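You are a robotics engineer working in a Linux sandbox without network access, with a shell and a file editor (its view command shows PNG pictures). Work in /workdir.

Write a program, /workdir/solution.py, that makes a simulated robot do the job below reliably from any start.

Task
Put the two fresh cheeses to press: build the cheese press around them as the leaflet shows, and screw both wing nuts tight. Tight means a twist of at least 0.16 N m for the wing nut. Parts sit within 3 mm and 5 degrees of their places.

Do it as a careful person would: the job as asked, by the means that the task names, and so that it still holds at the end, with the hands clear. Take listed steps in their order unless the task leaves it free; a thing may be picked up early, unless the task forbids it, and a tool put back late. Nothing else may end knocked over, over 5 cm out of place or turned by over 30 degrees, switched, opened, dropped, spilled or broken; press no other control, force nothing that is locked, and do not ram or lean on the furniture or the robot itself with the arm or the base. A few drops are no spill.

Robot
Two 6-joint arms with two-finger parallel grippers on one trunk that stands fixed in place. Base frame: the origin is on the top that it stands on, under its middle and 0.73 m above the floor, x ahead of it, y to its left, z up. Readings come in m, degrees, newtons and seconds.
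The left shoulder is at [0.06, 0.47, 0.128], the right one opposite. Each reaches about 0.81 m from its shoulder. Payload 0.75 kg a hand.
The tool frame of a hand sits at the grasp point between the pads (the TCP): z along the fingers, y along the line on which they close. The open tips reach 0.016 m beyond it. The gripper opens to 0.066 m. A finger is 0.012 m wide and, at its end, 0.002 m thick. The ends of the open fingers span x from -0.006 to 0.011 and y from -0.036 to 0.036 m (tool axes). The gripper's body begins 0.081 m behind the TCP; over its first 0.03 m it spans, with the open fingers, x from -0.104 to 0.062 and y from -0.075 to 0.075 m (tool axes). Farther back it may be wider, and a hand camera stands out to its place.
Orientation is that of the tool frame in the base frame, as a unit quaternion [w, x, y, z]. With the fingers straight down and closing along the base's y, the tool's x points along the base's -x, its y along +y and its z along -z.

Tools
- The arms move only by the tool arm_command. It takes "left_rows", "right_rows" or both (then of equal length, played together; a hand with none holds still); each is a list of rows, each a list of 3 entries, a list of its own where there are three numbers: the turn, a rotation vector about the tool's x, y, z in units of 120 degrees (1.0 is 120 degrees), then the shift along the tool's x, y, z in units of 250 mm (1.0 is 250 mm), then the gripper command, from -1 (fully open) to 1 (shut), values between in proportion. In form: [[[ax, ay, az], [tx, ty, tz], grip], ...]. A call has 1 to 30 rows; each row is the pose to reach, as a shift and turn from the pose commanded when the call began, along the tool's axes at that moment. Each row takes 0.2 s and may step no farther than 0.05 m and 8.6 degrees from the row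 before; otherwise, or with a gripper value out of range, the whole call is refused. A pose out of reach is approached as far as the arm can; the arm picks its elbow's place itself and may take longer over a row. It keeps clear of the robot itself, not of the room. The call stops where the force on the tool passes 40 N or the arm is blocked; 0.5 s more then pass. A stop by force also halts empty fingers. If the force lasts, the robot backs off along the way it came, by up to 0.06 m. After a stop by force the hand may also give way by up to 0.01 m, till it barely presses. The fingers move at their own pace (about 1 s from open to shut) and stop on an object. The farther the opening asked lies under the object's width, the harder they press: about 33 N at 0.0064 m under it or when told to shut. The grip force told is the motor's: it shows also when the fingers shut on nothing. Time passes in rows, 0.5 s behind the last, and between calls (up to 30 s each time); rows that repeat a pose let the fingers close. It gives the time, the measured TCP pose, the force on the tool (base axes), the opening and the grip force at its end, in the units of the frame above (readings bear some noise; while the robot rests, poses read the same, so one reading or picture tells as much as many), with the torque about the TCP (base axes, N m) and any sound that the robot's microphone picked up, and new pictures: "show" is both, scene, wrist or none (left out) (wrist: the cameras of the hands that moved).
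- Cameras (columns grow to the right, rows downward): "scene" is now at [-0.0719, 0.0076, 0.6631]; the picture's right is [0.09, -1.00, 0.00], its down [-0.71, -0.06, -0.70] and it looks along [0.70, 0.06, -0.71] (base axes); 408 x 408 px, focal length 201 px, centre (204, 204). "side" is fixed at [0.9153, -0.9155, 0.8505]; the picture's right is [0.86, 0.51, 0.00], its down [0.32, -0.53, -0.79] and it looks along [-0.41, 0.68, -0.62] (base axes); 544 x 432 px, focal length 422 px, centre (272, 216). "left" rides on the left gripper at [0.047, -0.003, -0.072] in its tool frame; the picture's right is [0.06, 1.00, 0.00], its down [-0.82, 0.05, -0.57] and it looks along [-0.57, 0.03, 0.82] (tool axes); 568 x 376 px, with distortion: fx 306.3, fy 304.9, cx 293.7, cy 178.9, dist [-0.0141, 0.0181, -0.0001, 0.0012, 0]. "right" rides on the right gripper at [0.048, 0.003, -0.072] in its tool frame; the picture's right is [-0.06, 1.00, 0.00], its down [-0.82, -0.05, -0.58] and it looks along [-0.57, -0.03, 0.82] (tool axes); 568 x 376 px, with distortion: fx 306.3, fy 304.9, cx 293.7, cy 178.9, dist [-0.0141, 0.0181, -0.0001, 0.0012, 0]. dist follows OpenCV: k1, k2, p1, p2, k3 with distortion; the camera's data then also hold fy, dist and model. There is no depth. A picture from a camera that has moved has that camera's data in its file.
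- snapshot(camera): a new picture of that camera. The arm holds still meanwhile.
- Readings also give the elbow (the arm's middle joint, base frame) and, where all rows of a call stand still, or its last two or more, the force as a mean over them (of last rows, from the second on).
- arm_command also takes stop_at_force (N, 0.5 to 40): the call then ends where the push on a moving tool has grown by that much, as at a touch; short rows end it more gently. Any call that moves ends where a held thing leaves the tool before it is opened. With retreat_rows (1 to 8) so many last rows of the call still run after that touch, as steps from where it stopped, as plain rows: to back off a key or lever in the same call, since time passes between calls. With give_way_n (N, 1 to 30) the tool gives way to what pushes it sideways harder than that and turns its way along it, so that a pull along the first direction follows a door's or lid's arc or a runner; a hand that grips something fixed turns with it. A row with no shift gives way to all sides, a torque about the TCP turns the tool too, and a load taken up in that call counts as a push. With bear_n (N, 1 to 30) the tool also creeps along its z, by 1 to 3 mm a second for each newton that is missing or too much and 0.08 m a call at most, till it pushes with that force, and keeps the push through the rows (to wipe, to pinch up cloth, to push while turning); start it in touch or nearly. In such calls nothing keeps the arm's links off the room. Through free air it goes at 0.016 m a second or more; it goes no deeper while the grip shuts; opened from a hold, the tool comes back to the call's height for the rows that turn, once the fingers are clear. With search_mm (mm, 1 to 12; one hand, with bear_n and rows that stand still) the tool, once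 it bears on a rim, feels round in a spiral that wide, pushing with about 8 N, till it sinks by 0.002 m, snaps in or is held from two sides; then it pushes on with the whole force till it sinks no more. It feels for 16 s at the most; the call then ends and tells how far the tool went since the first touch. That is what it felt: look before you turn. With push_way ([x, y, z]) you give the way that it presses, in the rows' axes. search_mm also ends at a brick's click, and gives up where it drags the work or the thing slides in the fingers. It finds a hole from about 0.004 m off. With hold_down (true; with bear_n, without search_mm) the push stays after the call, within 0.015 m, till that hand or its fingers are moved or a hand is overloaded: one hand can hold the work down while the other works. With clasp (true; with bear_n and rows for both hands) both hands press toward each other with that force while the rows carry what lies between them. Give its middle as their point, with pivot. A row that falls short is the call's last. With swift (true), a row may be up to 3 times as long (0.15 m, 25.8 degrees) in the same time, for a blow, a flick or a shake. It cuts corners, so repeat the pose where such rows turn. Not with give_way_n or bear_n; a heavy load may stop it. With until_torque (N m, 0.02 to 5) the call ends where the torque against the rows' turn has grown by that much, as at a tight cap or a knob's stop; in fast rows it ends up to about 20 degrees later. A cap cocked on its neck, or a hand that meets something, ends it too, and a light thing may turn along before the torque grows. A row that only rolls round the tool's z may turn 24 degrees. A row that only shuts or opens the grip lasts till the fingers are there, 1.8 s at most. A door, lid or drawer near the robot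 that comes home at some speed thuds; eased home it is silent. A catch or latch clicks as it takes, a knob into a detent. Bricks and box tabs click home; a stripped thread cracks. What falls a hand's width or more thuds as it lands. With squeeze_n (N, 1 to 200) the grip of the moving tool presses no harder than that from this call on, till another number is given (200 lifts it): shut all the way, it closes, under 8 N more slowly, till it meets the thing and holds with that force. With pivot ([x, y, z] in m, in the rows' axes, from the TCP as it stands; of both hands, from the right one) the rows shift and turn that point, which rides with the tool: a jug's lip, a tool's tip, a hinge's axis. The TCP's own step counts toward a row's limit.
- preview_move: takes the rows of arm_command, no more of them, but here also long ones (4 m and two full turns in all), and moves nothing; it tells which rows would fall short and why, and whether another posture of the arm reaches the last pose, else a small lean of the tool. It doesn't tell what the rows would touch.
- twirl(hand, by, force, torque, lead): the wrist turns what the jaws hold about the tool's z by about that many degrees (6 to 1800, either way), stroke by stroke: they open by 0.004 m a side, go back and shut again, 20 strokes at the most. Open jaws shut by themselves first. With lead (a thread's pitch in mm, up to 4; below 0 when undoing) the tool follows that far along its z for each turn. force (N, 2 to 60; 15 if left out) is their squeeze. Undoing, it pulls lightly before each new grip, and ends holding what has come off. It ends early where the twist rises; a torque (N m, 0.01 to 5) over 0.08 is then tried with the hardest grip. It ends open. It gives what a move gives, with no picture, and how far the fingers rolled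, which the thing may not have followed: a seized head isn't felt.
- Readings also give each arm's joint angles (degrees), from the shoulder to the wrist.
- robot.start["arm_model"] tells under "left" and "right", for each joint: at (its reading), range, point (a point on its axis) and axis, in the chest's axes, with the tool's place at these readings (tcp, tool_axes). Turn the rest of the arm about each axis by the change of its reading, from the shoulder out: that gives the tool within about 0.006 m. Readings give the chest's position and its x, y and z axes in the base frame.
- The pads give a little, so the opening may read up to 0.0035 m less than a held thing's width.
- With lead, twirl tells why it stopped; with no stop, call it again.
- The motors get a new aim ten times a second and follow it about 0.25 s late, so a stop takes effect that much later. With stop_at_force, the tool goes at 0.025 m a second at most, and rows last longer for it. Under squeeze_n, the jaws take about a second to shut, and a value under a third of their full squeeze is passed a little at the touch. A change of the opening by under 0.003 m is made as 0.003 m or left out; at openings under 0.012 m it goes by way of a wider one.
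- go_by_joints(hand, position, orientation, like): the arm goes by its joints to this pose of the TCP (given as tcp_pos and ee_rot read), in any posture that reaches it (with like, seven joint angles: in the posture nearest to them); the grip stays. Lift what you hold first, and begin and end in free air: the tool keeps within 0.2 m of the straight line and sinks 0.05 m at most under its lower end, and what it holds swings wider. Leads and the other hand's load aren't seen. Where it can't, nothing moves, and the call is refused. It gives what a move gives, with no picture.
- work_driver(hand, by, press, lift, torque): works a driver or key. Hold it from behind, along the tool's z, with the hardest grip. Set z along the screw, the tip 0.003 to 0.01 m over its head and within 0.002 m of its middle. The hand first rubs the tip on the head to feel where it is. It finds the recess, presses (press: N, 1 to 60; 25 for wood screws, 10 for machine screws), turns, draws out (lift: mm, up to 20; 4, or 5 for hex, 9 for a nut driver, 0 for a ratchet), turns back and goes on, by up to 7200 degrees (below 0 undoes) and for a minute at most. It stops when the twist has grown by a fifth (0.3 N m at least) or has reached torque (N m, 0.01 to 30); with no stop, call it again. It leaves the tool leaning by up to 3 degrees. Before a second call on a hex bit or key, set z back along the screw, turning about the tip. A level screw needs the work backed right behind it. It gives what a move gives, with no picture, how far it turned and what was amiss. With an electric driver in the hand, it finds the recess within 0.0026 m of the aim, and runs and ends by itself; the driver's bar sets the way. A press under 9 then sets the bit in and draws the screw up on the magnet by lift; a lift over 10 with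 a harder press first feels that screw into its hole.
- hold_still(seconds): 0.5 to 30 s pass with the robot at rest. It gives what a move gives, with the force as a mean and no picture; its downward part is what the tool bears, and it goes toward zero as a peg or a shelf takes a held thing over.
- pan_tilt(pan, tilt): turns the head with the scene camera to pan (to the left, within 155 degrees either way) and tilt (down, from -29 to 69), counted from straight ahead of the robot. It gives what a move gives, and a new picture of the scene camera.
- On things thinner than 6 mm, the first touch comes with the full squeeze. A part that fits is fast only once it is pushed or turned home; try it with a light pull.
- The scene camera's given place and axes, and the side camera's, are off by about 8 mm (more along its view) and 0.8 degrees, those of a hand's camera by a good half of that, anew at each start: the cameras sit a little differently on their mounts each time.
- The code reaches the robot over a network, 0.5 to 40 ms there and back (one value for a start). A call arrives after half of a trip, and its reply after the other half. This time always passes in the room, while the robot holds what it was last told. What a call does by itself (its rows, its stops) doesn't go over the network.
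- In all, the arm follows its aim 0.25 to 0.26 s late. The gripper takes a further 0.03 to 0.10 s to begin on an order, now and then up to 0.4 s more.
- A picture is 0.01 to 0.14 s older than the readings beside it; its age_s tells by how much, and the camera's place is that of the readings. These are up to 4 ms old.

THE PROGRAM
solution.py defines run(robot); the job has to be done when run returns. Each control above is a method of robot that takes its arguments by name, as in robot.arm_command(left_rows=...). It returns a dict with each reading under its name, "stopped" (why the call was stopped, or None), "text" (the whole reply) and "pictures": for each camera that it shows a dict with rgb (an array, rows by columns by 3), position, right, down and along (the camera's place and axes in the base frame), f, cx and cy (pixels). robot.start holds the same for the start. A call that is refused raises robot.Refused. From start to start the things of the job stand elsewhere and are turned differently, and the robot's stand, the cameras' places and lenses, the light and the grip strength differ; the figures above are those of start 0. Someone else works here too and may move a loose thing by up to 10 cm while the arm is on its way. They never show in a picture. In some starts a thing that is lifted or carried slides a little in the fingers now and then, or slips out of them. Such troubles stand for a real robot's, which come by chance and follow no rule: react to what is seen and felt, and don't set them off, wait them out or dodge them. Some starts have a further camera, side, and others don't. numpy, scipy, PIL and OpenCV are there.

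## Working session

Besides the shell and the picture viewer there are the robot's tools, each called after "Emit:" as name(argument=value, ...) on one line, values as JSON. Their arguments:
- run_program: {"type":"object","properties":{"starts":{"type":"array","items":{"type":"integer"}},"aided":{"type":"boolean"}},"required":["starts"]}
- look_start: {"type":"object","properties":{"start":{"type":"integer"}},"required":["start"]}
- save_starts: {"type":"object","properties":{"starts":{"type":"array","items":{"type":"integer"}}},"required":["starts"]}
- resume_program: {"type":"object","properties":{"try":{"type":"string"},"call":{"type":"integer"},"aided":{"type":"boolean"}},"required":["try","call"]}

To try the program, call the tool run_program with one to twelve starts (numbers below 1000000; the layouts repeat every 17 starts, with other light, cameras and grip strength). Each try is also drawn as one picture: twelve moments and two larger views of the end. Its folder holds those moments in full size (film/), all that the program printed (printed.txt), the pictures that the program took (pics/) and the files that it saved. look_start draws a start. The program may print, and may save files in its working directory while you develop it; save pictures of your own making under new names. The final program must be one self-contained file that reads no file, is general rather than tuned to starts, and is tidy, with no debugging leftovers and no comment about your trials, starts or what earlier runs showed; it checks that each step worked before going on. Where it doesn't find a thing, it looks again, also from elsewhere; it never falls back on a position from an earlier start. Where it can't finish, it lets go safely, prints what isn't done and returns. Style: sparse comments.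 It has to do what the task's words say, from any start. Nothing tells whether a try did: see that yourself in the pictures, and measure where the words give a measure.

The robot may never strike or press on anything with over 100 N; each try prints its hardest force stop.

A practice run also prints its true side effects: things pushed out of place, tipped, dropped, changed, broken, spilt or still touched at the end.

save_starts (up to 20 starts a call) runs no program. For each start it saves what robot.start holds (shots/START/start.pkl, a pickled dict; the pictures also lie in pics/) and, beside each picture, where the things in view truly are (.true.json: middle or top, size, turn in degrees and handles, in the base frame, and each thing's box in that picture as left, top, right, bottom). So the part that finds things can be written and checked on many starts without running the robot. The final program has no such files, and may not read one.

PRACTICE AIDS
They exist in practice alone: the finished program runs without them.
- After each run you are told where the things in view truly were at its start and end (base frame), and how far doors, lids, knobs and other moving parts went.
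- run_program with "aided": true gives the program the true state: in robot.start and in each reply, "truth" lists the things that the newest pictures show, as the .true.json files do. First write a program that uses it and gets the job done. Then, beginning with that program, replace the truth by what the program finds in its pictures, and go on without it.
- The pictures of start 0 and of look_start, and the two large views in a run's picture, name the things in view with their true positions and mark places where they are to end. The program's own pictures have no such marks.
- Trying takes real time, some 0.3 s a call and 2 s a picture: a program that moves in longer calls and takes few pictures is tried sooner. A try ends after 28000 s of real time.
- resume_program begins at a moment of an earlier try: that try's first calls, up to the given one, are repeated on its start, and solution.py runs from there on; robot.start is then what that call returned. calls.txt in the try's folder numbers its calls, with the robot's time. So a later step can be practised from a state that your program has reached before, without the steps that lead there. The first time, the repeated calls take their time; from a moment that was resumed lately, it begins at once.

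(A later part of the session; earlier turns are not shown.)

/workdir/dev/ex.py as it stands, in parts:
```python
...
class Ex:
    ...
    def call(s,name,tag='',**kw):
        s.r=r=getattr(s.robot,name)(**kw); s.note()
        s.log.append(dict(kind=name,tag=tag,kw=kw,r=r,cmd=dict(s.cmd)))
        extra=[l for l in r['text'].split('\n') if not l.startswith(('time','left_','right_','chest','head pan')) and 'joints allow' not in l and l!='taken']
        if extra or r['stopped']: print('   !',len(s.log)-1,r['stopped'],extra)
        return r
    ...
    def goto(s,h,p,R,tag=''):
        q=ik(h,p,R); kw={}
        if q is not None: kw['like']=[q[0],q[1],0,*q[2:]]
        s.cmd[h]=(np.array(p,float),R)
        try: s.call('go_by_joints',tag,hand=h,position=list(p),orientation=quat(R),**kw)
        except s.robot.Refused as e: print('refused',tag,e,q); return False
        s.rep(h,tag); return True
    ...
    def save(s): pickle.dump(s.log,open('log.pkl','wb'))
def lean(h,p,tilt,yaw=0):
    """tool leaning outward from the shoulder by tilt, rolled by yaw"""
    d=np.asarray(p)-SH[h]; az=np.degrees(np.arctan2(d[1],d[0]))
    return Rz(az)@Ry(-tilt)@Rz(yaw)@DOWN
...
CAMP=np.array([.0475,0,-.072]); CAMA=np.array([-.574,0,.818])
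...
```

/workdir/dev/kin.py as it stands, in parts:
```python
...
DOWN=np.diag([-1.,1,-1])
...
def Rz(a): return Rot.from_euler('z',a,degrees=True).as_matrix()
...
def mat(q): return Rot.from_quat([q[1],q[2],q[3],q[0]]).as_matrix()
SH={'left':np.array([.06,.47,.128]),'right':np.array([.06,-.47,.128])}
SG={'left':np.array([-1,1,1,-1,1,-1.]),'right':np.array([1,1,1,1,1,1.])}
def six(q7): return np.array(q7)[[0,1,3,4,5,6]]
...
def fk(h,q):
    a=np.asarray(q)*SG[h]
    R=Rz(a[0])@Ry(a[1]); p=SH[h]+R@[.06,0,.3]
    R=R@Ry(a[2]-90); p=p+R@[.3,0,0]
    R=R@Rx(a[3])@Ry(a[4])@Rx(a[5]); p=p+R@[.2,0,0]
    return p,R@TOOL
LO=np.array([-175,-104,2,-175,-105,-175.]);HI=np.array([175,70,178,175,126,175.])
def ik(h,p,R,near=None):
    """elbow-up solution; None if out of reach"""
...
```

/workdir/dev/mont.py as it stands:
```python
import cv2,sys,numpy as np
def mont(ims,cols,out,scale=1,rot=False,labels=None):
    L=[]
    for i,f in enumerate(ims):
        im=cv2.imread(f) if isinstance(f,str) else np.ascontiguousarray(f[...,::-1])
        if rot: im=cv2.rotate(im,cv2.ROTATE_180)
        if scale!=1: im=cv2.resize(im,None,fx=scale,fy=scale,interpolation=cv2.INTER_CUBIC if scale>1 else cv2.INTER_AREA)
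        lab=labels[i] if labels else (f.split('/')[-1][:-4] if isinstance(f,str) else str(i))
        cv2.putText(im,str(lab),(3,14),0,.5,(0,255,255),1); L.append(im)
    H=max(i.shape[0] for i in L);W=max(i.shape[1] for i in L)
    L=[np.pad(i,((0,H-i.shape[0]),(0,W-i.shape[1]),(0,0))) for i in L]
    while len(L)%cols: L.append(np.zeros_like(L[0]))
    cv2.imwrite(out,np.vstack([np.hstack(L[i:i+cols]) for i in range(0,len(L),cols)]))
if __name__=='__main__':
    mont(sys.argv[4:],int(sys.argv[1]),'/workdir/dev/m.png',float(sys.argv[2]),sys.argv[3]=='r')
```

View /workdir/dev/m.png

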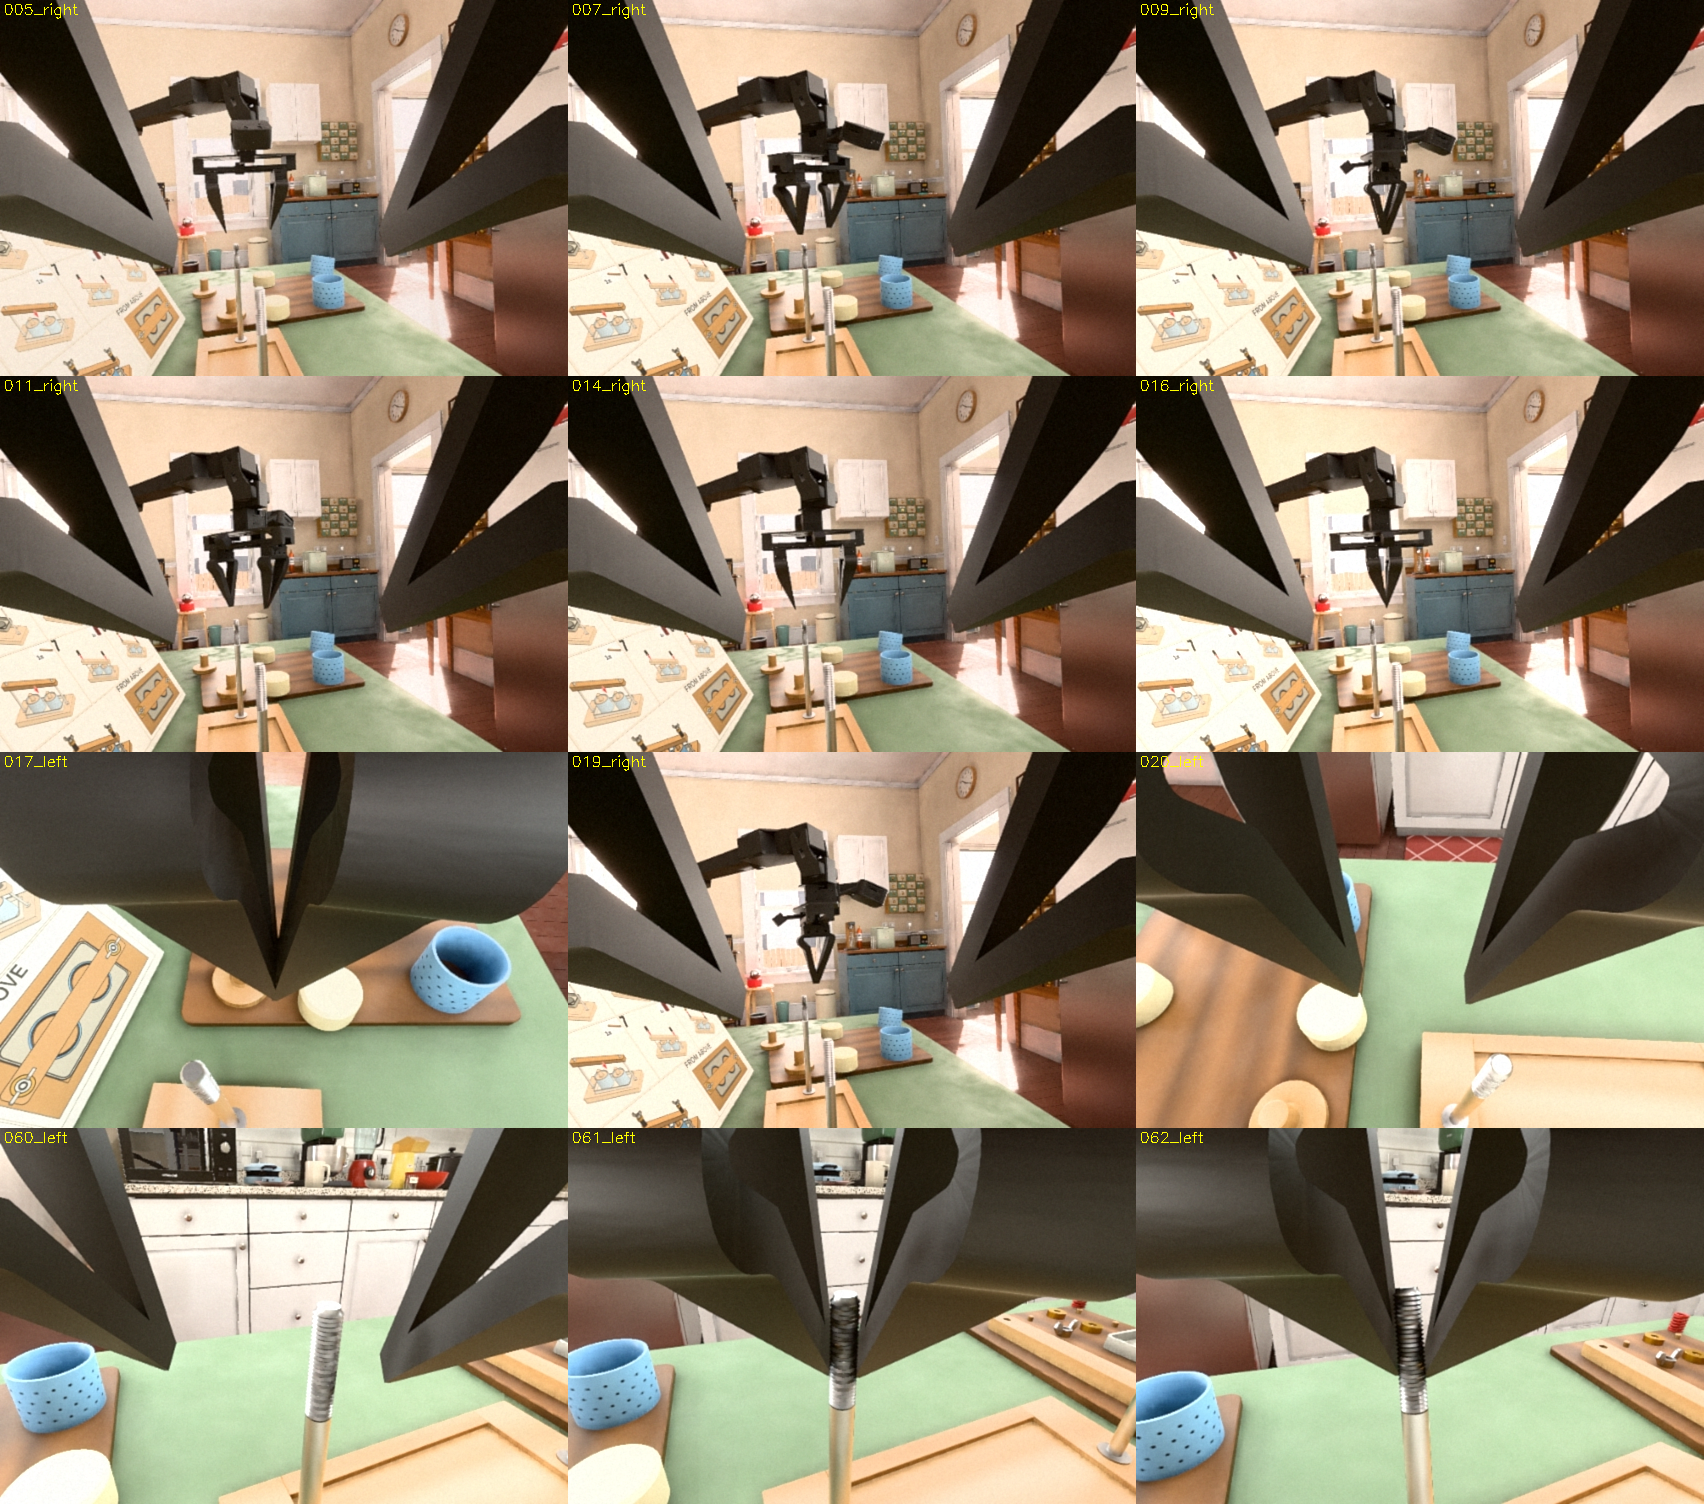

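```bash
cd /workdir; cat > dev/t1.py <<'E'
import sys; sys.path.insert(0,'/workdir/dev')
from ex import *
import cv2
log=pickle.load(open('runs/006_start7/log.pkl','rb'))
for l in log:
    if l.get('tag','').startswith('fine'):
        r=l['r']; qc=ik('left',*l['cmd']['left']); qm=ik('left',r['left_tcp_pos'],mat(r['left_ee_rot']))
        print(np.round(qc,2),np.round(qm-qc,2),np.round(six(r['left_joint angles'])-qm,2))
ims=[]
for l in log:
    r=l['r']
    for h in SH:
        if h in r.get('pictures',{}):
            p=r['pictures'][h];R=mat(r[h+'_ee_rot']); print(h,np.round(R.T@(p['position']-r[h+'_tcp_pos'])*1e3,1),np.round(R.T@p['along'],3))
    if l.get('tag')=='grip':
        p=r['pictures']['right']; im=p['rgb'].copy(); S=4
        im=cv2.resize(im,None,fx=S,fy=S,interpolation=cv2.INTER_CUBIC); im=(255*(im/255.)**.6).astype(np.uint8)
        R=mat(r['left_ee_rot']);t=np.array(r['left_tcp_pos'])
        def pr(X):
            d=t+R@np.array(X)-p['position']; z=d@p['along']; return (int(S*(p['cx']+p['f']*d@p['right']/z)),int(S*(p['cy']+p['f']*d@p['down']/z)))
        ax=0 if abs(R[0,0])>.7 else 1
        for a in np.arange(-.12,.1,.02):
            e=np.eye(3)[ax]*a; cv2.line(im,pr(e+[0,0,.02]),pr(e+[0,0,-.24]),(255,0,0) if abs(a)<1e-6 else (0,255,255),1)
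        for z in np.arange(-.24,.03,.02):
            e=np.eye(3)[ax]; cv2.line(im,pr(e*-.12+[0,0,z]),pr(e*.1+[0,0,z]),(255,0,0) if abs(z)<1e-6 else (0,255,255),1)
        ims.append(cv2.rotate(im,cv2.ROTATE_180)[240:1000,720:1360])
from mont import mont
mont([ims[2],ims[4]],2,'dev/m.png')
E
python3 dev/t1.py
```

```text
[29.3  18.62 79.65  0.   81.73 29.3 ] [0.25 1.6  0.35 0.01 0.15 0.36] [-0.05  0.09 -0.1  -0.01 -0.08 -0.06]
[29.18 18.97 79.12 -0.   81.91 29.18] [0.35 1.17 0.91 0.01 0.03 0.46] [-0.03  0.17 -0.13 -0.01 -0.04 -0.14]
[29.05 19.32 78.59 -0.   82.09 29.05] [ 0.31  0.82  0.97 -0.01  0.06  0.43] [-0.07  0.17 -0.16  0.01  0.05 -0.08]
[28.93 19.67 78.05  0.   82.28 28.93] [ 0.3   0.54  1.05 -0.03  0.01  0.42] [-0.03  0.09 -0.1   0.03  0.01 -0.05]
[28.81 20.02 77.51 -0.   82.47 28.81] [ 0.29  0.38  1.23  0.01 -0.17  0.41] [-0.01  0.2  -0.13 -0.01  0.1  -0.02]
[28.93 19.67 78.05  0.   82.28 28.93] [0.17 0.75 0.66 0.01 0.03 0.28] [ 0.    0.18 -0.21 -0.01  0.09 -0.01]
[29.05 19.32 78.59 -0.   82.09 29.05] [0.04 1.16 0.02 0.01 0.25 0.15] [ 0.01  0.12 -0.01 -0.01 -0.04 -0.  ]
[29.18 18.97 79.12 -0.   81.91 29.18] [-0.08  1.47 -0.06 -0.03  0.18  0.04] [-0.    0.16 -0.06  0.03  0.01 -0.02]
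[29.3  18.62 79.65  0.   81.73 29.3 ] [-0.18  1.81 -0.01 -0.06  0.21  0.06] [-0.02  0.08 -0.04  0.06 -0.04 -0.16]
[29.43 18.27 80.18 -0.   81.55 29.43] [-0.31  1.9  -0.04 -0.01  0.25 -0.19] [-0.02  0.03 -0.04  0.01 -0.1  -0.04]
[29.2  18.08 80.47  0.   81.45 29.2 ] [-0.06  1.77  0.06 -0.06  0.17  0.06] [-0.04  0.15 -0.13  0.06 -0.03 -0.07]
[28.98 17.88 80.76 -0.   81.36 28.98] [0.12 1.71 0.09 0.04 0.14 0.23] [ 0.    0.1  -0.05 -0.04  0.   -0.01]
[28.75 17.69 81.04 -0.   81.26 28.75] [ 0.37  1.75  0.05 -0.06  0.21  0.5 ] [-0.03  0.06 -0.09  0.06  0.03 -0.05]
[28.53 17.5  81.33  0.   81.17 28.53] [ 0.41  1.74 -0.02 -0.07  0.28  0.65] [-0.04  0.15 -0.11  0.07 -0.04 -0.18]
[28.3  17.32 81.61  0.   81.07 28.3 ] [ 0.41  1.78 -0.03  0.02  0.2   0.52] [-0.01  0.1  -0.07 -0.02  0.03 -0.02]
[28.53 17.5  81.33  0.   81.17 28.53] [0.12 1.56 0.37 0.02 0.01 0.23] [-0.05  0.13 -0.1  -0.02  0.02 -0.06]
[28.75 17.69 81.04 -0.   81.26 28.75] [-0.09  1.43  0.56 -0.02  0.11  0.03] [-0.06  0.08 -0.01  0.02 -0.08 -0.08]
[28.98 17.88 80.76 -0.   81.36 28.98] [-0.34  1.24  0.81  0.03  0.16 -0.23] [-0.04 -0.02  0.03 -0.03 -0.11 -0.05]
[29.2  18.08 80.47  0.   81.45 29.2 ] [-0.38  1.    0.97  0.04  0.23 -0.27] [-0.02  0.02  0.06 -0.04 -0.18 -0.03]
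[29.43 18.27 80.18 -0.   81.55 29.43] [-0.27  0.77  0.92 -0.02  0.15 -0.15] [-0.06  0.06 -0.1   0.02 -0.01 -0.17]
[29.43 18.21 79.88  0.   81.91 29.43] [-0.24  0.83  1.06 -0.02 -0.05 -0.12] [ 0.01  0.06 -0.04  0.02  0.04 -0.11]
[29.43 18.16 79.58 -0.   82.27 29.43] [-0.23  0.88  0.93  0.04  0.14 -0.13] [ 0.01  0.06 -0.11 -0.04 -0.   -0.1 ]
[29.43 18.1  79.27 -0.   82.63 29.43] [-0.21  0.99  1.1  -0.    0.02 -0.1 ] [-0.01  0.01  0.03  0.   -0.14 -0.13]
[29.43 18.05 78.96  0.   82.99 29.43] [-0.25  1.06  0.91 -0.    0.13 -0.14] [ 0.02 -0.02  0.03  0.   -0.12 -0.09]
[29.43 18.01 78.65 -0.   83.35 29.43] [-0.24  1.07  0.94 -0.    0.1  -0.12] [ 0.01  0.03 -0.09  0.   -0.04 -0.1 ]
[29.43 18.05 78.96  0.   82.99 29.43] [-0.23  0.97  0.63 -0.02  0.24 -0.11] [-0.    0.07 -0.09  0.02 -0.03 -0.12]
[29.43 18.1  79.27 -0.   82.63 29.43] [-0.25  0.95  0.29  0.07  0.29 -0.15] [ 0.02  0.05 -0.06 -0.07 -0.02 -0.08]
[29.43 18.16 79.58 -0.   82.27 29.43] [-0.27  0.88  0.01  0.1   0.23 -0.17] [ 0.04  0.07 -0.09 -0.1   0.1  -0.06]
[29.43 18.21 79.88  0.   81.91 29.43] [-0.2   0.82 -0.11 -0.01  0.22 -0.09] [-0.02  0.07 -0.17  0.01  0.07 -0.14]
[29.43 18.27 80.18 -0.   81.55 29.43] [-0.21  0.75  0.13  0.05  0.15 -0.1 ] [-0.02  0.08 -0.11 -0.05  0.1  -0.12]
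left [ 47.6  -3.1 -71.8] [-0.575  0.037  0.818]
right [ 48.1   3.9 -72.6] [-0.573 -0.033  0.819]Traceback (most recent call last):
  File "/workdir/dev/t1.py", line 14, in <module>
    p=r['pictures'][h];R=mat(r[h+'_ee_rot']); print(h,np.round(R.T@(p['position']-r[h+'_tcp_pos'])*1e3,1),np.round(R.T@p['along'],3))
                             ~^^^^^^^^^^^^^
KeyError: 'right_ee_rot'
```

View /workdir/dev/m.png

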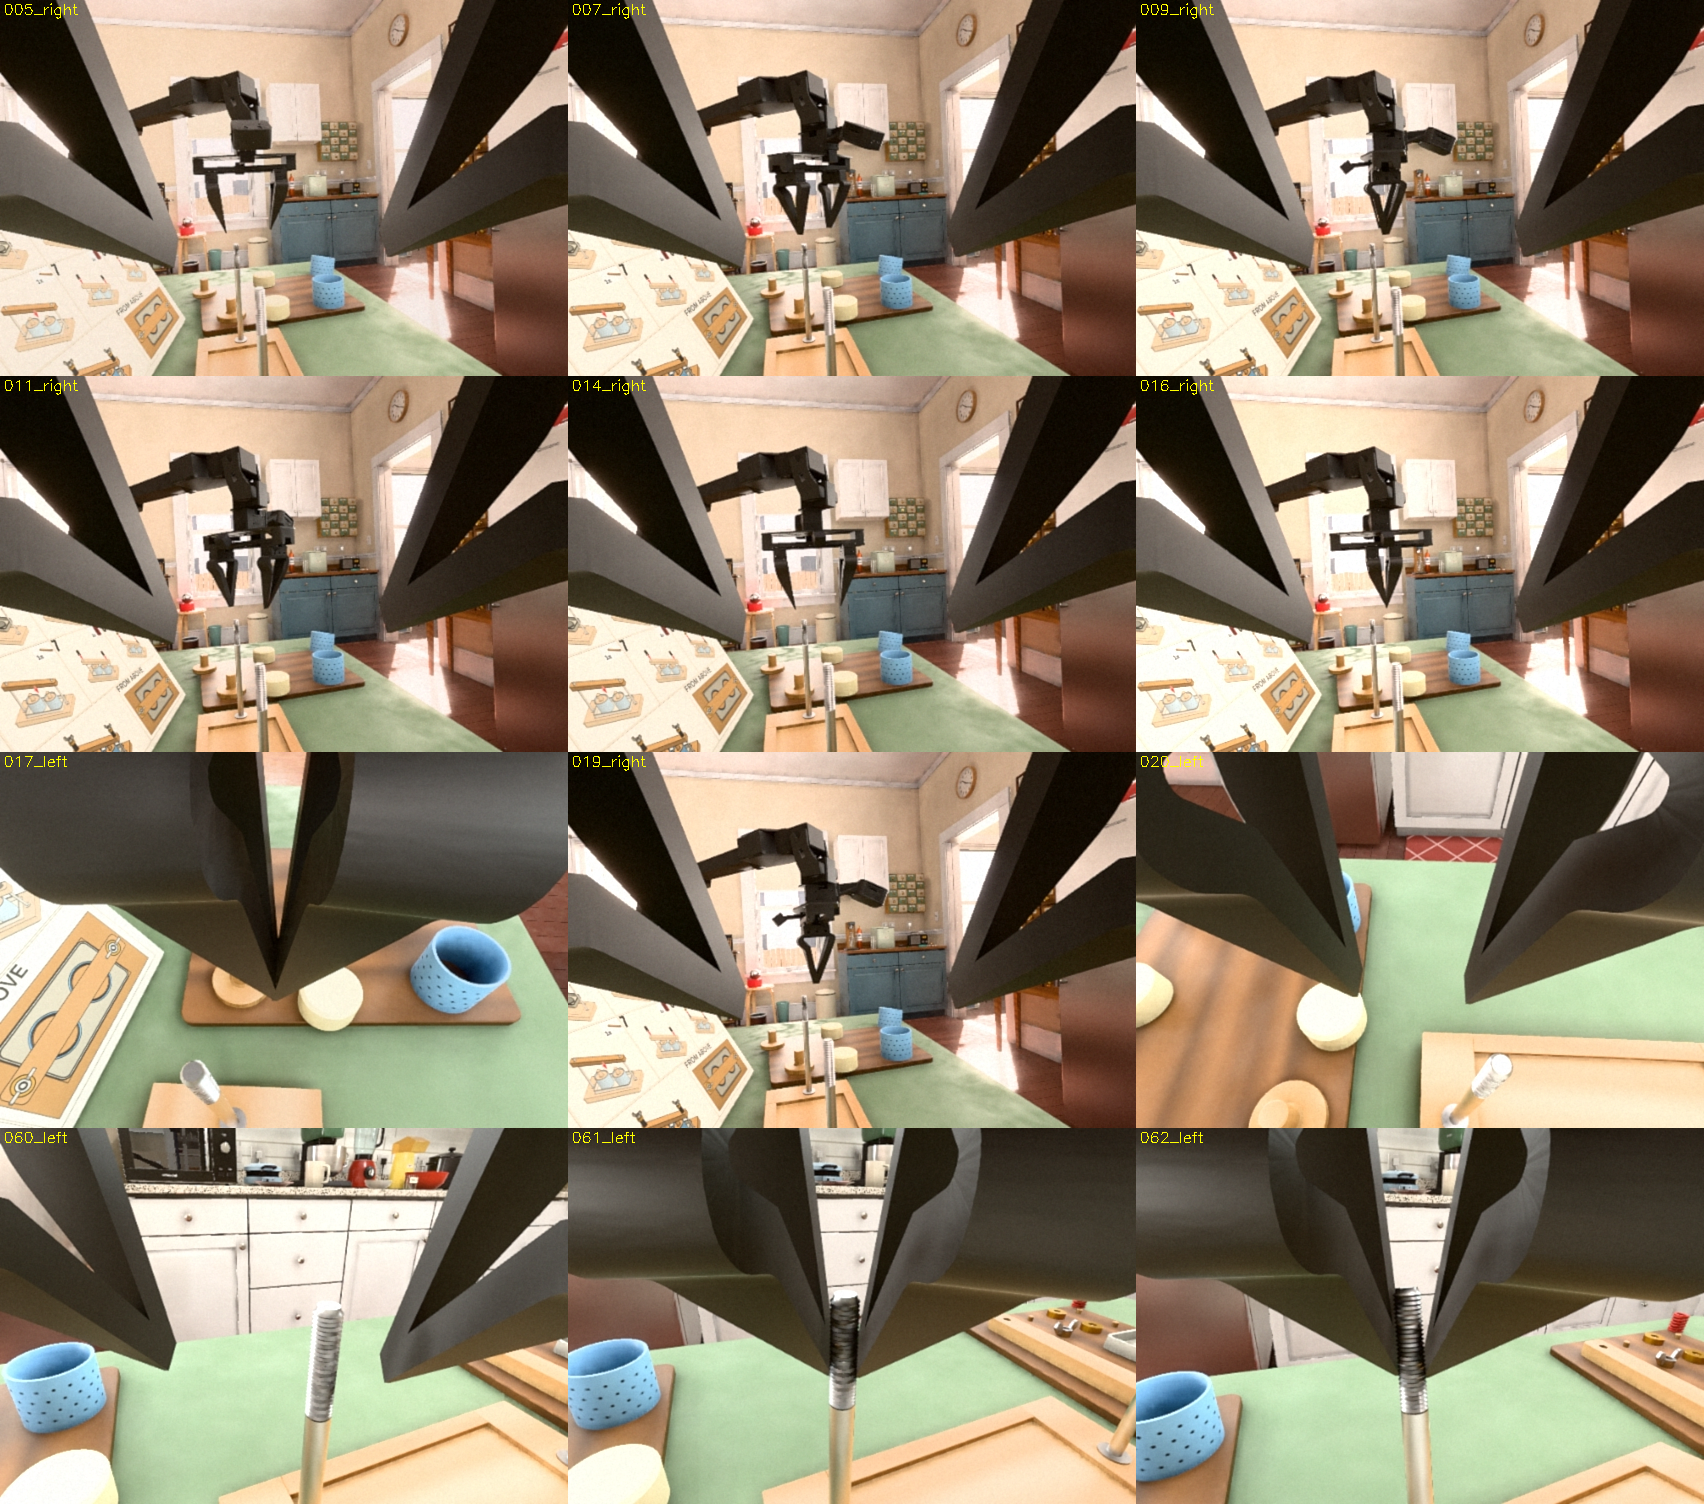

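```bash
cd /workdir; python3 - <<'E'
s=open('dev/t1.py').read()
s=s.replace("""    r=l['r']
    for h in SH:""","""    r={**r,'pictures':{},**l['r']}
    for h in SH:""").replace("if l.get('tag','').startswith('fine'):","if 0:").replace("ims=[]","ims=[];r={}")
open('dev/t1.py','w').write(s)
E
python3 dev/t1.py
```

```text
left [ 47.6  -3.1 -71.8] [-0.575  0.037  0.818]
right [ 48.1   3.9 -72.6] [-0.573 -0.033  0.819]
right [ 46.1   3.2 -71.3] [-0.576 -0.036  0.816]
right [ 46.1   3.3 -71.3] [-0.576 -0.036  0.816]
right [ 46.1   3.3 -71.3] [-0.576 -0.036  0.816]
right [ 46.1   3.3 -71.3] [-0.576 -0.036  0.816]
right [ 46.1   3.4 -71.3] [-0.576 -0.036  0.816]
right [ 46.4   3.6 -71.1] [-0.576 -0.037  0.816]
left [ 47.9  -2.4 -72.5] [-0.575  0.034  0.817]
right [ 46.4   3.3 -71.1] [-0.577 -0.034  0.816]
left [ 47.8  -3.4 -72.3] [-0.574  0.035  0.818]
left [ 47.4  -3.2 -72.2] [-0.573  0.034  0.819]
left [ 47.5  -3.1 -72.3] [-0.572  0.033  0.819]
left [ 47.8  -3.2 -72.2] [-0.574  0.034  0.818]
left [ 47.6  -3.  -72.1] [-0.574  0.034  0.818]
left [ 47.5  -3.2 -72. ] [-0.574  0.034  0.818]
```

View /workdir/dev/m.png

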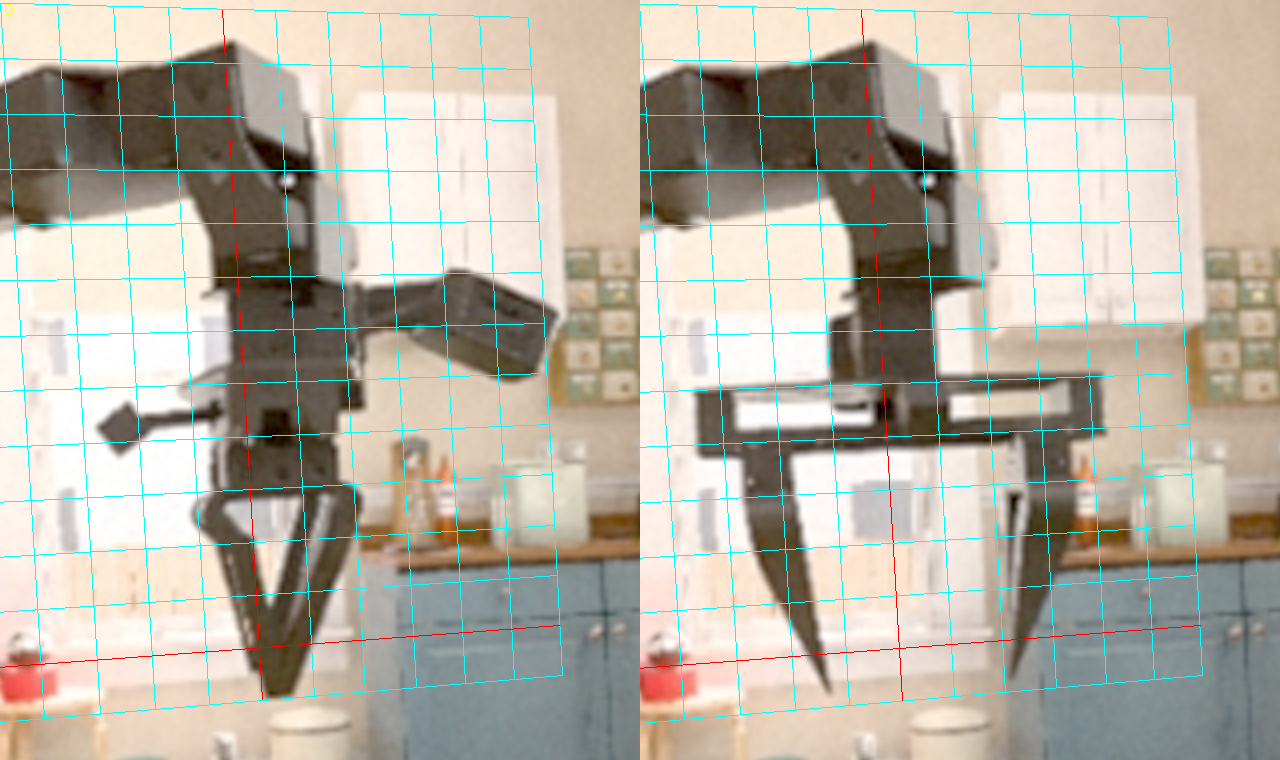

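```bash
cd /workdir; cat >> dev/ex.py <<'E'
HANDPTS=np.array([[0,s*.036,.016] for s in(-1,1)]+[[a*.025,s*.075,-.08] for s in(-1,1) for a in(-1,1)]+[[.065,0,-.08]]+[[-.108,s*.022,z] for s in(-1,1) for z in(-.095,-.14)]+[[a*.03,s*.06,-.05] for s in(-1,1) for a in(-1,1)])
def safe(h,q):
    if q is None or (q<LO+3).any() or (q>HI-3).any() or q[2]<25 or abs(q[4])<12: return False
    p,R=fk(h,q); P=p+HANDPTS@R.T
    P=np.vstack([P,p-.2*R[:,2]-[0,0,.04]])
    if (P[:,2]<.1).any(): return False
    if ((P[:,2]<.195)&(P[:,1]<.26)&(P[:,1]>-.18)).any(): return False
    if ((P[:,0]+P[:,2]*.73<.37+.03)&(P[:,2]<.31)).any(): return False
    if abs(q[0])>55 and q[1]>35: return False
    return True
def jmove(e,h,q,show='none',tag='',hold=2):
    q0=ik(h,*e.cmd[h]); 
    for n in range(1,200):
        poses=[fk(h,q0+(q-q0)*k/n) for k in range(n+1)]
        if all(np.linalg.norm(a[0]-b[0])<.04 and Rot.from_matrix(a[1].T@b[1]).magnitude()<np.radians(8) for a,b in zip(poses,poses[1:])): break
    poses=poses[1:]+poses[-1:]*hold
    while poses:
        ch,poses=poses[:20],poses[20:]; p0,R0=e.cmd[h]
        rows=[[list(Rot.from_matrix(R0.T@R).as_rotvec(degrees=True)/120),list(R0.T@(p-p0)/.25),e.g[h]] for p,R in ch]
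        e.cmd[h]=ch[-1]
        e.call('arm_command',tag if not poses else '',**{h+'_rows':rows},show=show if not poses else 'none')
E
cat > solution.py <<'E'
import sys; sys.path.insert(0,'/workdir/dev')
from ex import *
def run(robot):
    e=Ex(robot); T=e.truth; rng=np.random.default_rng(1)
    B=np.array(T['cheese press base'][0]['centre']); B[2]=.03
    try:
        for h,sg in (('left',1),('right',-1)): e.goto(h,[.4,.45*sg,.21],DOWN)
        for h,sg in (('right',-1),('left',1)):
            n=0
            while n<36:
                tgt=B+[*rng.normal(0,.03,2),0]
                if n>=26: tgt=np.array([.52,.3*sg,.01])+[*rng.normal(0,.05,2),0]
                R=lean(h,tgt,0)@Rot.from_rotvec([rng.uniform(-40,40),rng.uniform(-70,20),0],degrees=True).as_matrix()@Rz(rng.uniform(-170,170))
                p=tgt-R@(CAMP+CAMA*rng.uniform(.24,.4)); q=ik(h,p,R)
                if not safe(h,q) or (R@CAMA)[2]>-.5: continue
                q0=ik(h,*e.cmd[h])
                if not all(safe(h,q0+(q-q0)*t) for t in np.linspace(.1,1,15)): continue
                jmove(e,h,q,'wrist','cal'); n+=1
            e.goto(h,[.4,.45*sg,.21],DOWN)
    finally: e.save()
E
```

```text
(no output)
```

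Emit:
run_program(starts=[7,8,11], aided=true)

```text
start 7: the program ran to its end; ended at 358 s after 110 calls; force stops 0; side effects: none; picture: runs/007_start7/film.png
truly, at the start (base frame, m): cheese press base middle [0.429, 0.048, 0.08], turned 91.0 degrees; whey pan middle [0.47, -0.295, 0.019], turned -180.0 degrees; press bar middle [0.525, -0.17, 0.019], turned -180.0 degrees; cheese hoop middle [0.606, 0.275, 0.034], turned -162.0 degrees; fresh cheese middle [0.496, 0.247, 0.025], turned 63.0 degrees; cheese follower middle [0.42, 0.264, 0.028], turned 94.0 degrees; press spring middle [0.665, -0.367, 0.025], turned -144.0 degrees; spring collar middle [0.645, -0.29, 0.015], turned 90.0 degrees; cheese hoop middle [0.664, 0.468, 0.03], turned -175.0 degrees; fresh cheese middle [0.504, 0.424, 0.025], turned -20.0 degrees; cheese follower middle [0.369, 0.406, 0.028], turned -17.0 degrees; press spring middle [0.542, -0.4, 0.009], turned 178.0 degrees; spring collar middle [0.593, -0.29, 0.015], turned 90.0 degrees; wing nut middle [0.472, -0.375, 0.009], turned -156.0 degrees; wing nut middle [0.593, -0.238, 0.021], turned 90.0 degrees; leaflet middle [0.208, 0.105, 0.133], turned 81.0 degrees
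truly, at the end (base frame, m): cheese press base middle [0.429, 0.048, 0.08], turned 91.0 degrees; whey pan middle [0.47, -0.295, 0.019], turned -180.0 degrees; press bar middle [0.525, -0.17, 0.019], turned -180.0 degrees; cheese hoop middle [0.606, 0.275, 0.034], turned -162.0 degrees; fresh cheese middle [0.496, 0.247, 0.025], turned 63.0 degrees; cheese follower middle [0.42, 0.264, 0.028], turned 94.0 degrees; press spring middle [0.665, -0.367, 0.025], turned -144.0 degrees; spring collar middle [0.645, -0.29, 0.015], turned 90.0 degrees; cheese hoop middle [0.664, 0.468, 0.03], turned -175.0 degrees; fresh cheese middle [0.504, 0.424, 0.025], turned -20.0 degrees; cheese follower middle [0.369, 0.406, 0.028], turned -17.0 degrees; press spring middle [0.542, -0.4, 0.009], turned 178.0 degrees; spring collar middle [0.593, -0.29, 0.015], turned 90.0 degrees; wing nut middle [0.472, -0.375, 0.009], turned -156.0 degrees; wing nut middle [0.593, -0.238, 0.021], turned 90.0 degrees; cheese hoop board middle [0.512, 0.351, 0.005], turned 94.0 degrees
1  l t 1.7 p [0.4016 0.4486 0.2023] err [ 1.6 -1.4 -7.7] [0.2 1.3 0. ] F [2.6, -1.4, 0.2] M [0.0, 0.0, 0.03] w 0.066 0.1 q [ 3.7 -2.2 97.5 -0.1 86.   3.7]
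2  r t 3.3 p [ 0.4011 -0.4492  0.2024] err [ 1.1  0.8 -7.6] [-0.2  1.1 -0.2] F [1.6, 0.0, 0.9] M [0.0, 0.06, -0.03] w 0.066 0.0 q [ 3.6 -2.3 97.7 -0.1 85.8  3.8]
59  r t 189.5 p [ 0.3972 -0.4505  0.1969] err [ -2.8  -0.5 -13.1] [ 0.2  2.1 -0.6] F [0.4, -0.8, -2.0] M [0.04, -0.02, -0.02] w 0.066 0.0 q [ 3.1 -2.4 98.9  0.3 85.6  3.7]
110  l t 357.7 p [0.3974 0.4493 0.1967] err [ -2.6  -0.7 -13.3] [ 0.2  1.9 -0.8] F [-0.9, 0.3, -2.1] M [0.04, 0.0, -0.02] w 0.066 0.0 q [ 3.6 -2.4 98.9 -0.1 85.6  2.8]

start 8: the program ran to its end; ended at 371 s after 114 calls; force stops 0; side effects: none; picture: runs/007_start8/film.png
truly, at the start (base frame, m): cheese press base middle [0.453, 0.059, 0.08], turned 118.0 degrees; whey pan middle [0.47, -0.295, 0.019], turned -180.0 degrees; press bar middle [0.48, -0.158, 0.019], turned -4.0 degrees; cheese hoop middle [0.619, 0.276, 0.034], turned 125.0 degrees; fresh cheese middle [0.478, 0.331, 0.025], turned 74.0 degrees; cheese follower middle [0.483, 0.253, 0.028], turned 88.0 degrees; press spring middle [0.631, -0.384, 0.015], turned -94.0 degrees; spring collar middle [0.468, -0.369, 0.015], turned 55.0 degrees; cheese hoop middle [0.67, 0.41, 0.031], turned -91.0 degrees; fresh cheese middle [0.525, 0.42, 0.025], turned -172.0 degrees; cheese follower middle [0.423, 0.467, 0.028], turned -72.0 degrees; press spring middle [0.637, -0.205, 0.025], turned 166.0 degrees; spring collar middle [0.623, -0.289, 0.015], turned -171.0 degrees; wing nut middle [0.536, -0.384, 0.008], turned -71.0 degrees; wing nut middle [0.488, -0.214, 0.018], turned 16.0 degrees; leaflet middle [0.207, -0.081, 0.133], turned 87.0 degrees
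truly, at the end (base frame, m): cheese press base middle [0.453, 0.059, 0.08], turned 118.0 degrees; whey pan middle [0.47, -0.295, 0.019], turned -180.0 degrees; press bar middle [0.48, -0.158, 0.019], turned -4.0 degrees; cheese hoop middle [0.619, 0.276, 0.034], turned 125.0 degrees; fresh cheese middle [0.478, 0.331, 0.025], turned 74.0 degrees; cheese follower middle [0.483, 0.253, 0.028], turned 88.0 degrees; press spring middle [0.631, -0.384, 0.015], turned -94.0 degrees; spring collar middle [0.468, -0.369, 0.015], turned 55.0 degrees; cheese hoop middle [0.67, 0.41, 0.031], turned -91.0 degrees; fresh cheese middle [0.525, 0.42, 0.025], turned -172.0 degrees; cheese follower middle [0.423, 0.467, 0.028], turned -72.0 degrees; press spring middle [0.637, -0.205, 0.025], turned 166.0 degrees; spring collar middle [0.623, -0.289, 0.015], turned -171.0 degrees; wing nut middle [0.536, -0.384, 0.008], turned -71.0 degrees; wing nut middle [0.488, -0.214, 0.018], turned 16.0 degrees; cheese hoop board middle [0.503, 0.355, 0.005], turned 88.0 degrees
1  l t 1.7 p [0.401  0.4485 0.2021] err [ 1.  -1.5 -7.9] [0.  1.5 0. ] F [2.7, 0.6, 0.7] M [-0.01, 0.01, 0.01] w 0.0661 0.0 q [ 3.6 -2.2 97.6  0.1 86.1  3.5]
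2  r t 3.4 p [ 0.4014 -0.448   0.2022] err [ 1.4  2.  -7.8] [-0.2  1.4 -0.1] F [2.4, 0.7, 1.2] M [-0.02, 0.01, -0.07] w 0.0661 0.0 q [ 3.8 -2.1 97.5 -0.1 86.1  3.9]
61  r t 190.3 p [ 0.4014 -0.4483  0.2025] err [ 1.4  1.7 -7.5] [-0.1  1.6  0.8] F [2.3, -0.1, 0.3] M [-0.04, -0.01, 0.0] w 0.0661 0.0 q [ 3.6 -2.  97.4  0.  86.2  2.7]
114  l t 370.7 p [0.3966 0.4475 0.2026] err [-3.4 -2.5 -7.4] [-0.1  1.1  0.5] F [-1.8, -0.1, -1.4] M [-0.01, -0.05, -0.03] w 0.0661 0.2 q [ 3.7 -3.2 98.7  0.1 85.7  4.1]

start 11: the program ran to its end; ended at 337 s after 109 calls; force stops 0; side effects: none; picture: runs/007_start11/film.png
truly, at the start (base frame, m): cheese press base middle [0.494, -0.031, 0.08], turned 174.0 degrees; whey pan middle [0.47, -0.395, 0.019], turned -180.0 degrees; press bar middle [0.521, -0.238, 0.019], turned -17.0 degrees; cheese hoop middle [0.646, 0.196, 0.034], turned 128.0 degrees; fresh cheese middle [0.516, 0.207, 0.025], turned 137.0 degrees; cheese follower middle [0.44, 0.153, 0.028], turned 167.0 degrees; press spring middle [0.639, -0.314, 0.025], turned -145.0 degrees; spring collar middle [0.616, -0.484, 0.005], turned -43.0 degrees; cheese hoop middle [0.626, 0.35, 0.034], turned -5.0 degrees; fresh cheese middle [0.399, 0.35, 0.025], turned -180.0 degrees; cheese follower middle [0.355, 0.273, 0.024], turned -1.0 degrees; press spring middle [0.465, -0.495, 0.009], turned 0.0 degrees; spring collar middle [0.39, -0.316, 0.015], turned 119.0 degrees; wing nut middle [0.626, -0.397, 0.018], turned 135.0 degrees; wing nut middle [0.593, -0.338, 0.021], turned 90.0 degrees; leaflet middle [0.179, -0.071, 0.133], turned 90.0 degrees
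truly, at the end (base frame, m): cheese press base middle [0.494, -0.031, 0.08], turned 174.0 degrees; whey pan middle [0.47, -0.395, 0.019], turned -180.0 degrees; press bar middle [0.521, -0.238, 0.019], turned -17.0 degrees; cheese hoop middle [0.646, 0.196, 0.034], turned 128.0 degrees; fresh cheese middle [0.516, 0.207, 0.025], turned 137.0 degrees; cheese follower middle [0.44, 0.153, 0.028], turned 167.0 degrees; press spring middle [0.639, -0.314, 0.025], turned -145.0 degrees; spring collar middle [0.616, -0.484, 0.005], turned -43.0 degrees; cheese hoop middle [0.626, 0.35, 0.034], turned -5.0 degrees; fresh cheese middle [0.399, 0.35, 0.025], turned -180.0 degrees; cheese follower middle [0.355, 0.273, 0.024], turned -1.0 degrees; press spring middle [0.465, -0.495, 0.009], turned 0.0 degrees; spring collar middle [0.39, -0.316, 0.015], turned 119.0 degrees; wing nut middle [0.626, -0.397, 0.018], turned 135.0 degrees; wing nut middle [0.593, -0.338, 0.021], turned 90.0 degrees; press bar board middle [0.525, -0.35, 0.009], turned 90.0 degrees
1  l t 1.7 p [0.4012 0.449  0.2024] err [ 1.2 -1.  -7.6] [0.  1.3 0. ] F [2.0, -0.2, 0.7] M [-0.05, 0.01, 0.0] w 0.066 0.1 q [ 3.5 -2.3 97.7  0.1 85.9  3.5]
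2  r t 3.4 p [ 0.4011 -0.4511  0.2017] err [ 1.1 -1.1 -8.3] [ 0.   1.7 -0.1] F [2.5, -0.1, -0.2] M [-0.02, 0.03, 0.04] w 0.066 0.1 q [ 3.1 -2.  97.4  0.1 86.3  3.2]
58  r t 174.3 p [ 0.4012 -0.4508  0.202 ] err [ 1.2 -0.8 -8. ] [0.1 1.5 0.3] F [1.8, 0.2, 1.4] M [0.01, 0.02, -0.01] w 0.066 0.0 q [ 3.1 -2.1 97.6  0.2 86.1  2.7]
109  l t 337.4 p [0.4018 0.4488 0.2021] err [ 1.8 -1.2 -7.9] [ 0.1  1.3 -0.9] F [2.7, -0.3, 1.1] M [-0.01, -0.03, -0.03] w 0.066 0.1 q [ 3.6 -2.1 97.5 -0.1 86.   2.7]
```

```bash
cd /workdir; df -h . | tail -1; cat > dev/t2.py <<'E'
import sys; sys.path.insert(0,'/workdir/dev')
from ex import *
def grav(q):
    s=np.radians(q); 
    a=s[1]; b=s[1]+s[2]; 
    return a,b
rows={0:[],1:[],2:[],3:[],4:[],5:[]}
for run in ('007_start7','007_start8','007_start11'):
    log=pickle.load(open(f'runs/{run}/log.pkl','rb')); prev={}; cam={h:[] for h in SH}; D=[]
    for l in log[1:]:
        r=l['r']
        for h in SH:
            qc=ik(h,*l['cmd'][h])
            if l.get('tag')=='cal' and h in r['pictures']:
                qm=ik(h,r[h+'_tcp_pos'],mat(r[h+'_ee_rot'])); p=r['pictures'][h]; R=mat(r[h+'_ee_rot'])
                cam[h].append(np.r_[R.T@(p['position']-r[h+'_tcp_pos'])*1e3,R.T@p['along'],R.T@p['right'],six(r[h+'_joint angles'])-qm])
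                D.append((h,qm,qm-qc,np.sign(qc-prev[h]),R,abs(qc-prev[h])))
            if h in prev and np.abs(qc-prev[h]).max()<1e-6: continue
            if l.get('tag')=='cal' or l['kind']!='arm_command': prev[h]=qc
    for h in SH: print(h,np.round(np.mean(cam[h],0),4),'\n   sd',np.round(np.std(cam[h],0),3))
    for h in SH:
      d=[x for x in D if x[0]==h]
      for j in range(6):
        A=[];y=[]
        for _,q,e,s,R,dq in d:
            if dq[j]<3: continue
            az=np.radians(q[0]*SG[h][0]); er=np.array([np.cos(az),np.sin(az),0]); a=np.radians(q[1]);b=np.radians(q[1]+q[2])
            f={1:[np.sin(a+.2),np.sin(b),R[:,2]@er],2:[np.sin(b),R[:,2]@er],4:[R[:,2]@er]}.get(j,[])
            A.append([s[j],*f] if j in(1,2) else [s[j],*f,1]);y.append(e[j])
        c,*_=np.linalg.lstsq(np.array(A),y,rcond=None); print(run,h,j,np.round(c,3),'res',np.round(np.std(y-np.array(A)@c),3))
E
python3 dev/t2.py
```

```text
/dev/vda        252G  1.7G   80G   3% /
left [ 47.7141  -2.8001 -71.9704  -0.5743   0.034    0.8179   0.0582   0.9983  -0.0007   0.0109   0.1034  -0.0826  -0.0028  -0.035   -0.0372] 
   sd [0.371 0.399 0.245 0.001 0.002 0.001 0.001 0.    0.002 0.036 0.045 0.076 0.077 0.067 0.077]
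right [ 47.7895   2.573  -72.0693  -0.5736  -0.0351   0.8184  -0.0616   0.9981  -0.0003   0.0063   0.1118  -0.0853  -0.0026  -0.0321  -0.0373] 
   sd [0.87  0.895 0.436 0.001 0.002 0.001 0.001 0.    0.002 0.035 0.057 0.087 0.097 0.08  0.086]
007_start7 left 0 [-0.212 -0.003] res 0.1
007_start7 left 1 [-0.685  1.095  0.419  0.132] res 0.193
007_start7 left 2 [-0.53   0.598  0.266] res 0.254
007_start7 left 3 [-0.187 -0.064] res 0.17
007_start7 left 4 [-0.084  0.016  0.013] res 0.22
007_start7 left 5 [-0.363 -0.05 ] res 0.158
007_start7 right 0 [-0.181 -0.025] res 0.098
007_start7 right 1 [-0.574  0.826  0.599  0.053] res 0.136
007_start7 right 2 [-0.512  0.571  0.152] res 0.192
007_start7 right 3 [-0.144 -0.103] res 0.216
007_start7 right 4 [-0.114  0.206  0.039] res 0.15
007_start7 right 5 [-0.399 -0.011] res 0.222
left [ 47.6839  -2.8267 -71.8653  -0.5739   0.0345   0.8182   0.06     0.9982  -0.      -0.0055   0.112   -0.0736   0.0259  -0.0373  -0.0583] 
   sd [0.396 0.493 0.25  0.001 0.001 0.    0.001 0.    0.001 0.046 0.052 0.083 0.085 0.088 0.092]
right [ 47.7649   2.5601 -72.4233  -0.5741  -0.0342   0.8181  -0.0596   0.9982  -0.0001   0.0022   0.1047  -0.076   -0.0035  -0.0511  -0.036 ] 
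   sd [0.79  0.816 0.468 0.001 0.001 0.001 0.001 0.    0.001 0.032 0.061 0.093 0.097 0.072 0.092]
007_start8 left 0 [-0.198 -0.015] res 0.108
007_start8 left 1 [-0.639  1.088  0.472  0.251] res 0.141
007_start8 left 2 [-0.526  0.552 -0.025] res 0.182
007_start8 left 3 [-0.211 -0.163] res 0.229
007_start8 left 4 [-0.121  0.27   0.02 ] res 0.213
007_start8 left 5 [-0.297 -0.036] res 0.228
007_start8 right 0 [-0.25  -0.007] res 0.107
007_start8 right 1 [-0.637  1.086  0.493  0.162] res 0.141
007_start8 right 2 [-0.422  0.46   0.337] res 0.266
007_start8 right 3 [-0.163 -0.099] res 0.219
007_start8 right 4 [ 0.031  0.386 -0.036] res 0.213
007_start8 right 5 [-0.313 -0.046] res 0.257
left [ 47.6608  -2.7407 -72.0019  -0.5745   0.035    0.8178   0.0601   0.9982  -0.0005   0.0081   0.1058  -0.1012  -0.0043  -0.045   -0.0349] 
   sd [0.401 0.324 0.188 0.001 0.001 0.001 0.001 0.    0.001 0.049 0.067 0.13  0.134 0.093 0.131]
right [ 47.6475   2.748  -71.9793  -0.574   -0.0348   0.8181  -0.0611   0.9982  -0.0004   0.0082   0.1121  -0.0889  -0.0032  -0.0246  -0.0374] 
   sd [0.827 0.918 0.429 0.001 0.001 0.001 0.001 0.    0.001 0.039 0.056 0.089 0.091 0.083 0.094]
007_start11 left 0 [-0.215  0.017] res 0.156
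007_start11 left 1 [-0.663  1.315  0.471  0.013] res 0.302
007_start11 left 2 [-0.359  0.27   0.566] res 0.47
007_start11 left 3 [-0.212 -0.1  ] res 0.234
007_start11 left 4 [ 0.015  0.355 -0.065] res 0.288
007_start11 left 5 [-0.344  0.006] res 0.269
007_start11 right 0 [-0.239  0.056] res 0.148
007_start11 right 1 [-0.661  1.067  0.377  0.324] res 0.302
007_start11 right 2 [-0.466  0.728 -0.129] res 0.508
007_start11 right 3 [-0.269 -0.133] res 0.239
007_start11 right 4 [-0.085  0.444 -0.067] res 0.25
007_start11 right 5 [-0.3    0.062] res 0.273
```

```bash
cd /workdir; cat > dev/t3.py <<'E'
import sys; sys.path.insert(0,'/workdir/dev')
from ex import *
from mont import mont
import cv2
log=pickle.load(open(f'runs/007_start7/log.pkl','rb'))
P=[list(l['r']['pictures'].values())[0]['rgb'] for l in log if l.get('tag')=='cal']
mont(P[0:72:3],6,'dev/m.png',.5,True,list(range(0,72,3)))
E
python3 dev/t3.py
```

```text
(no output)
```

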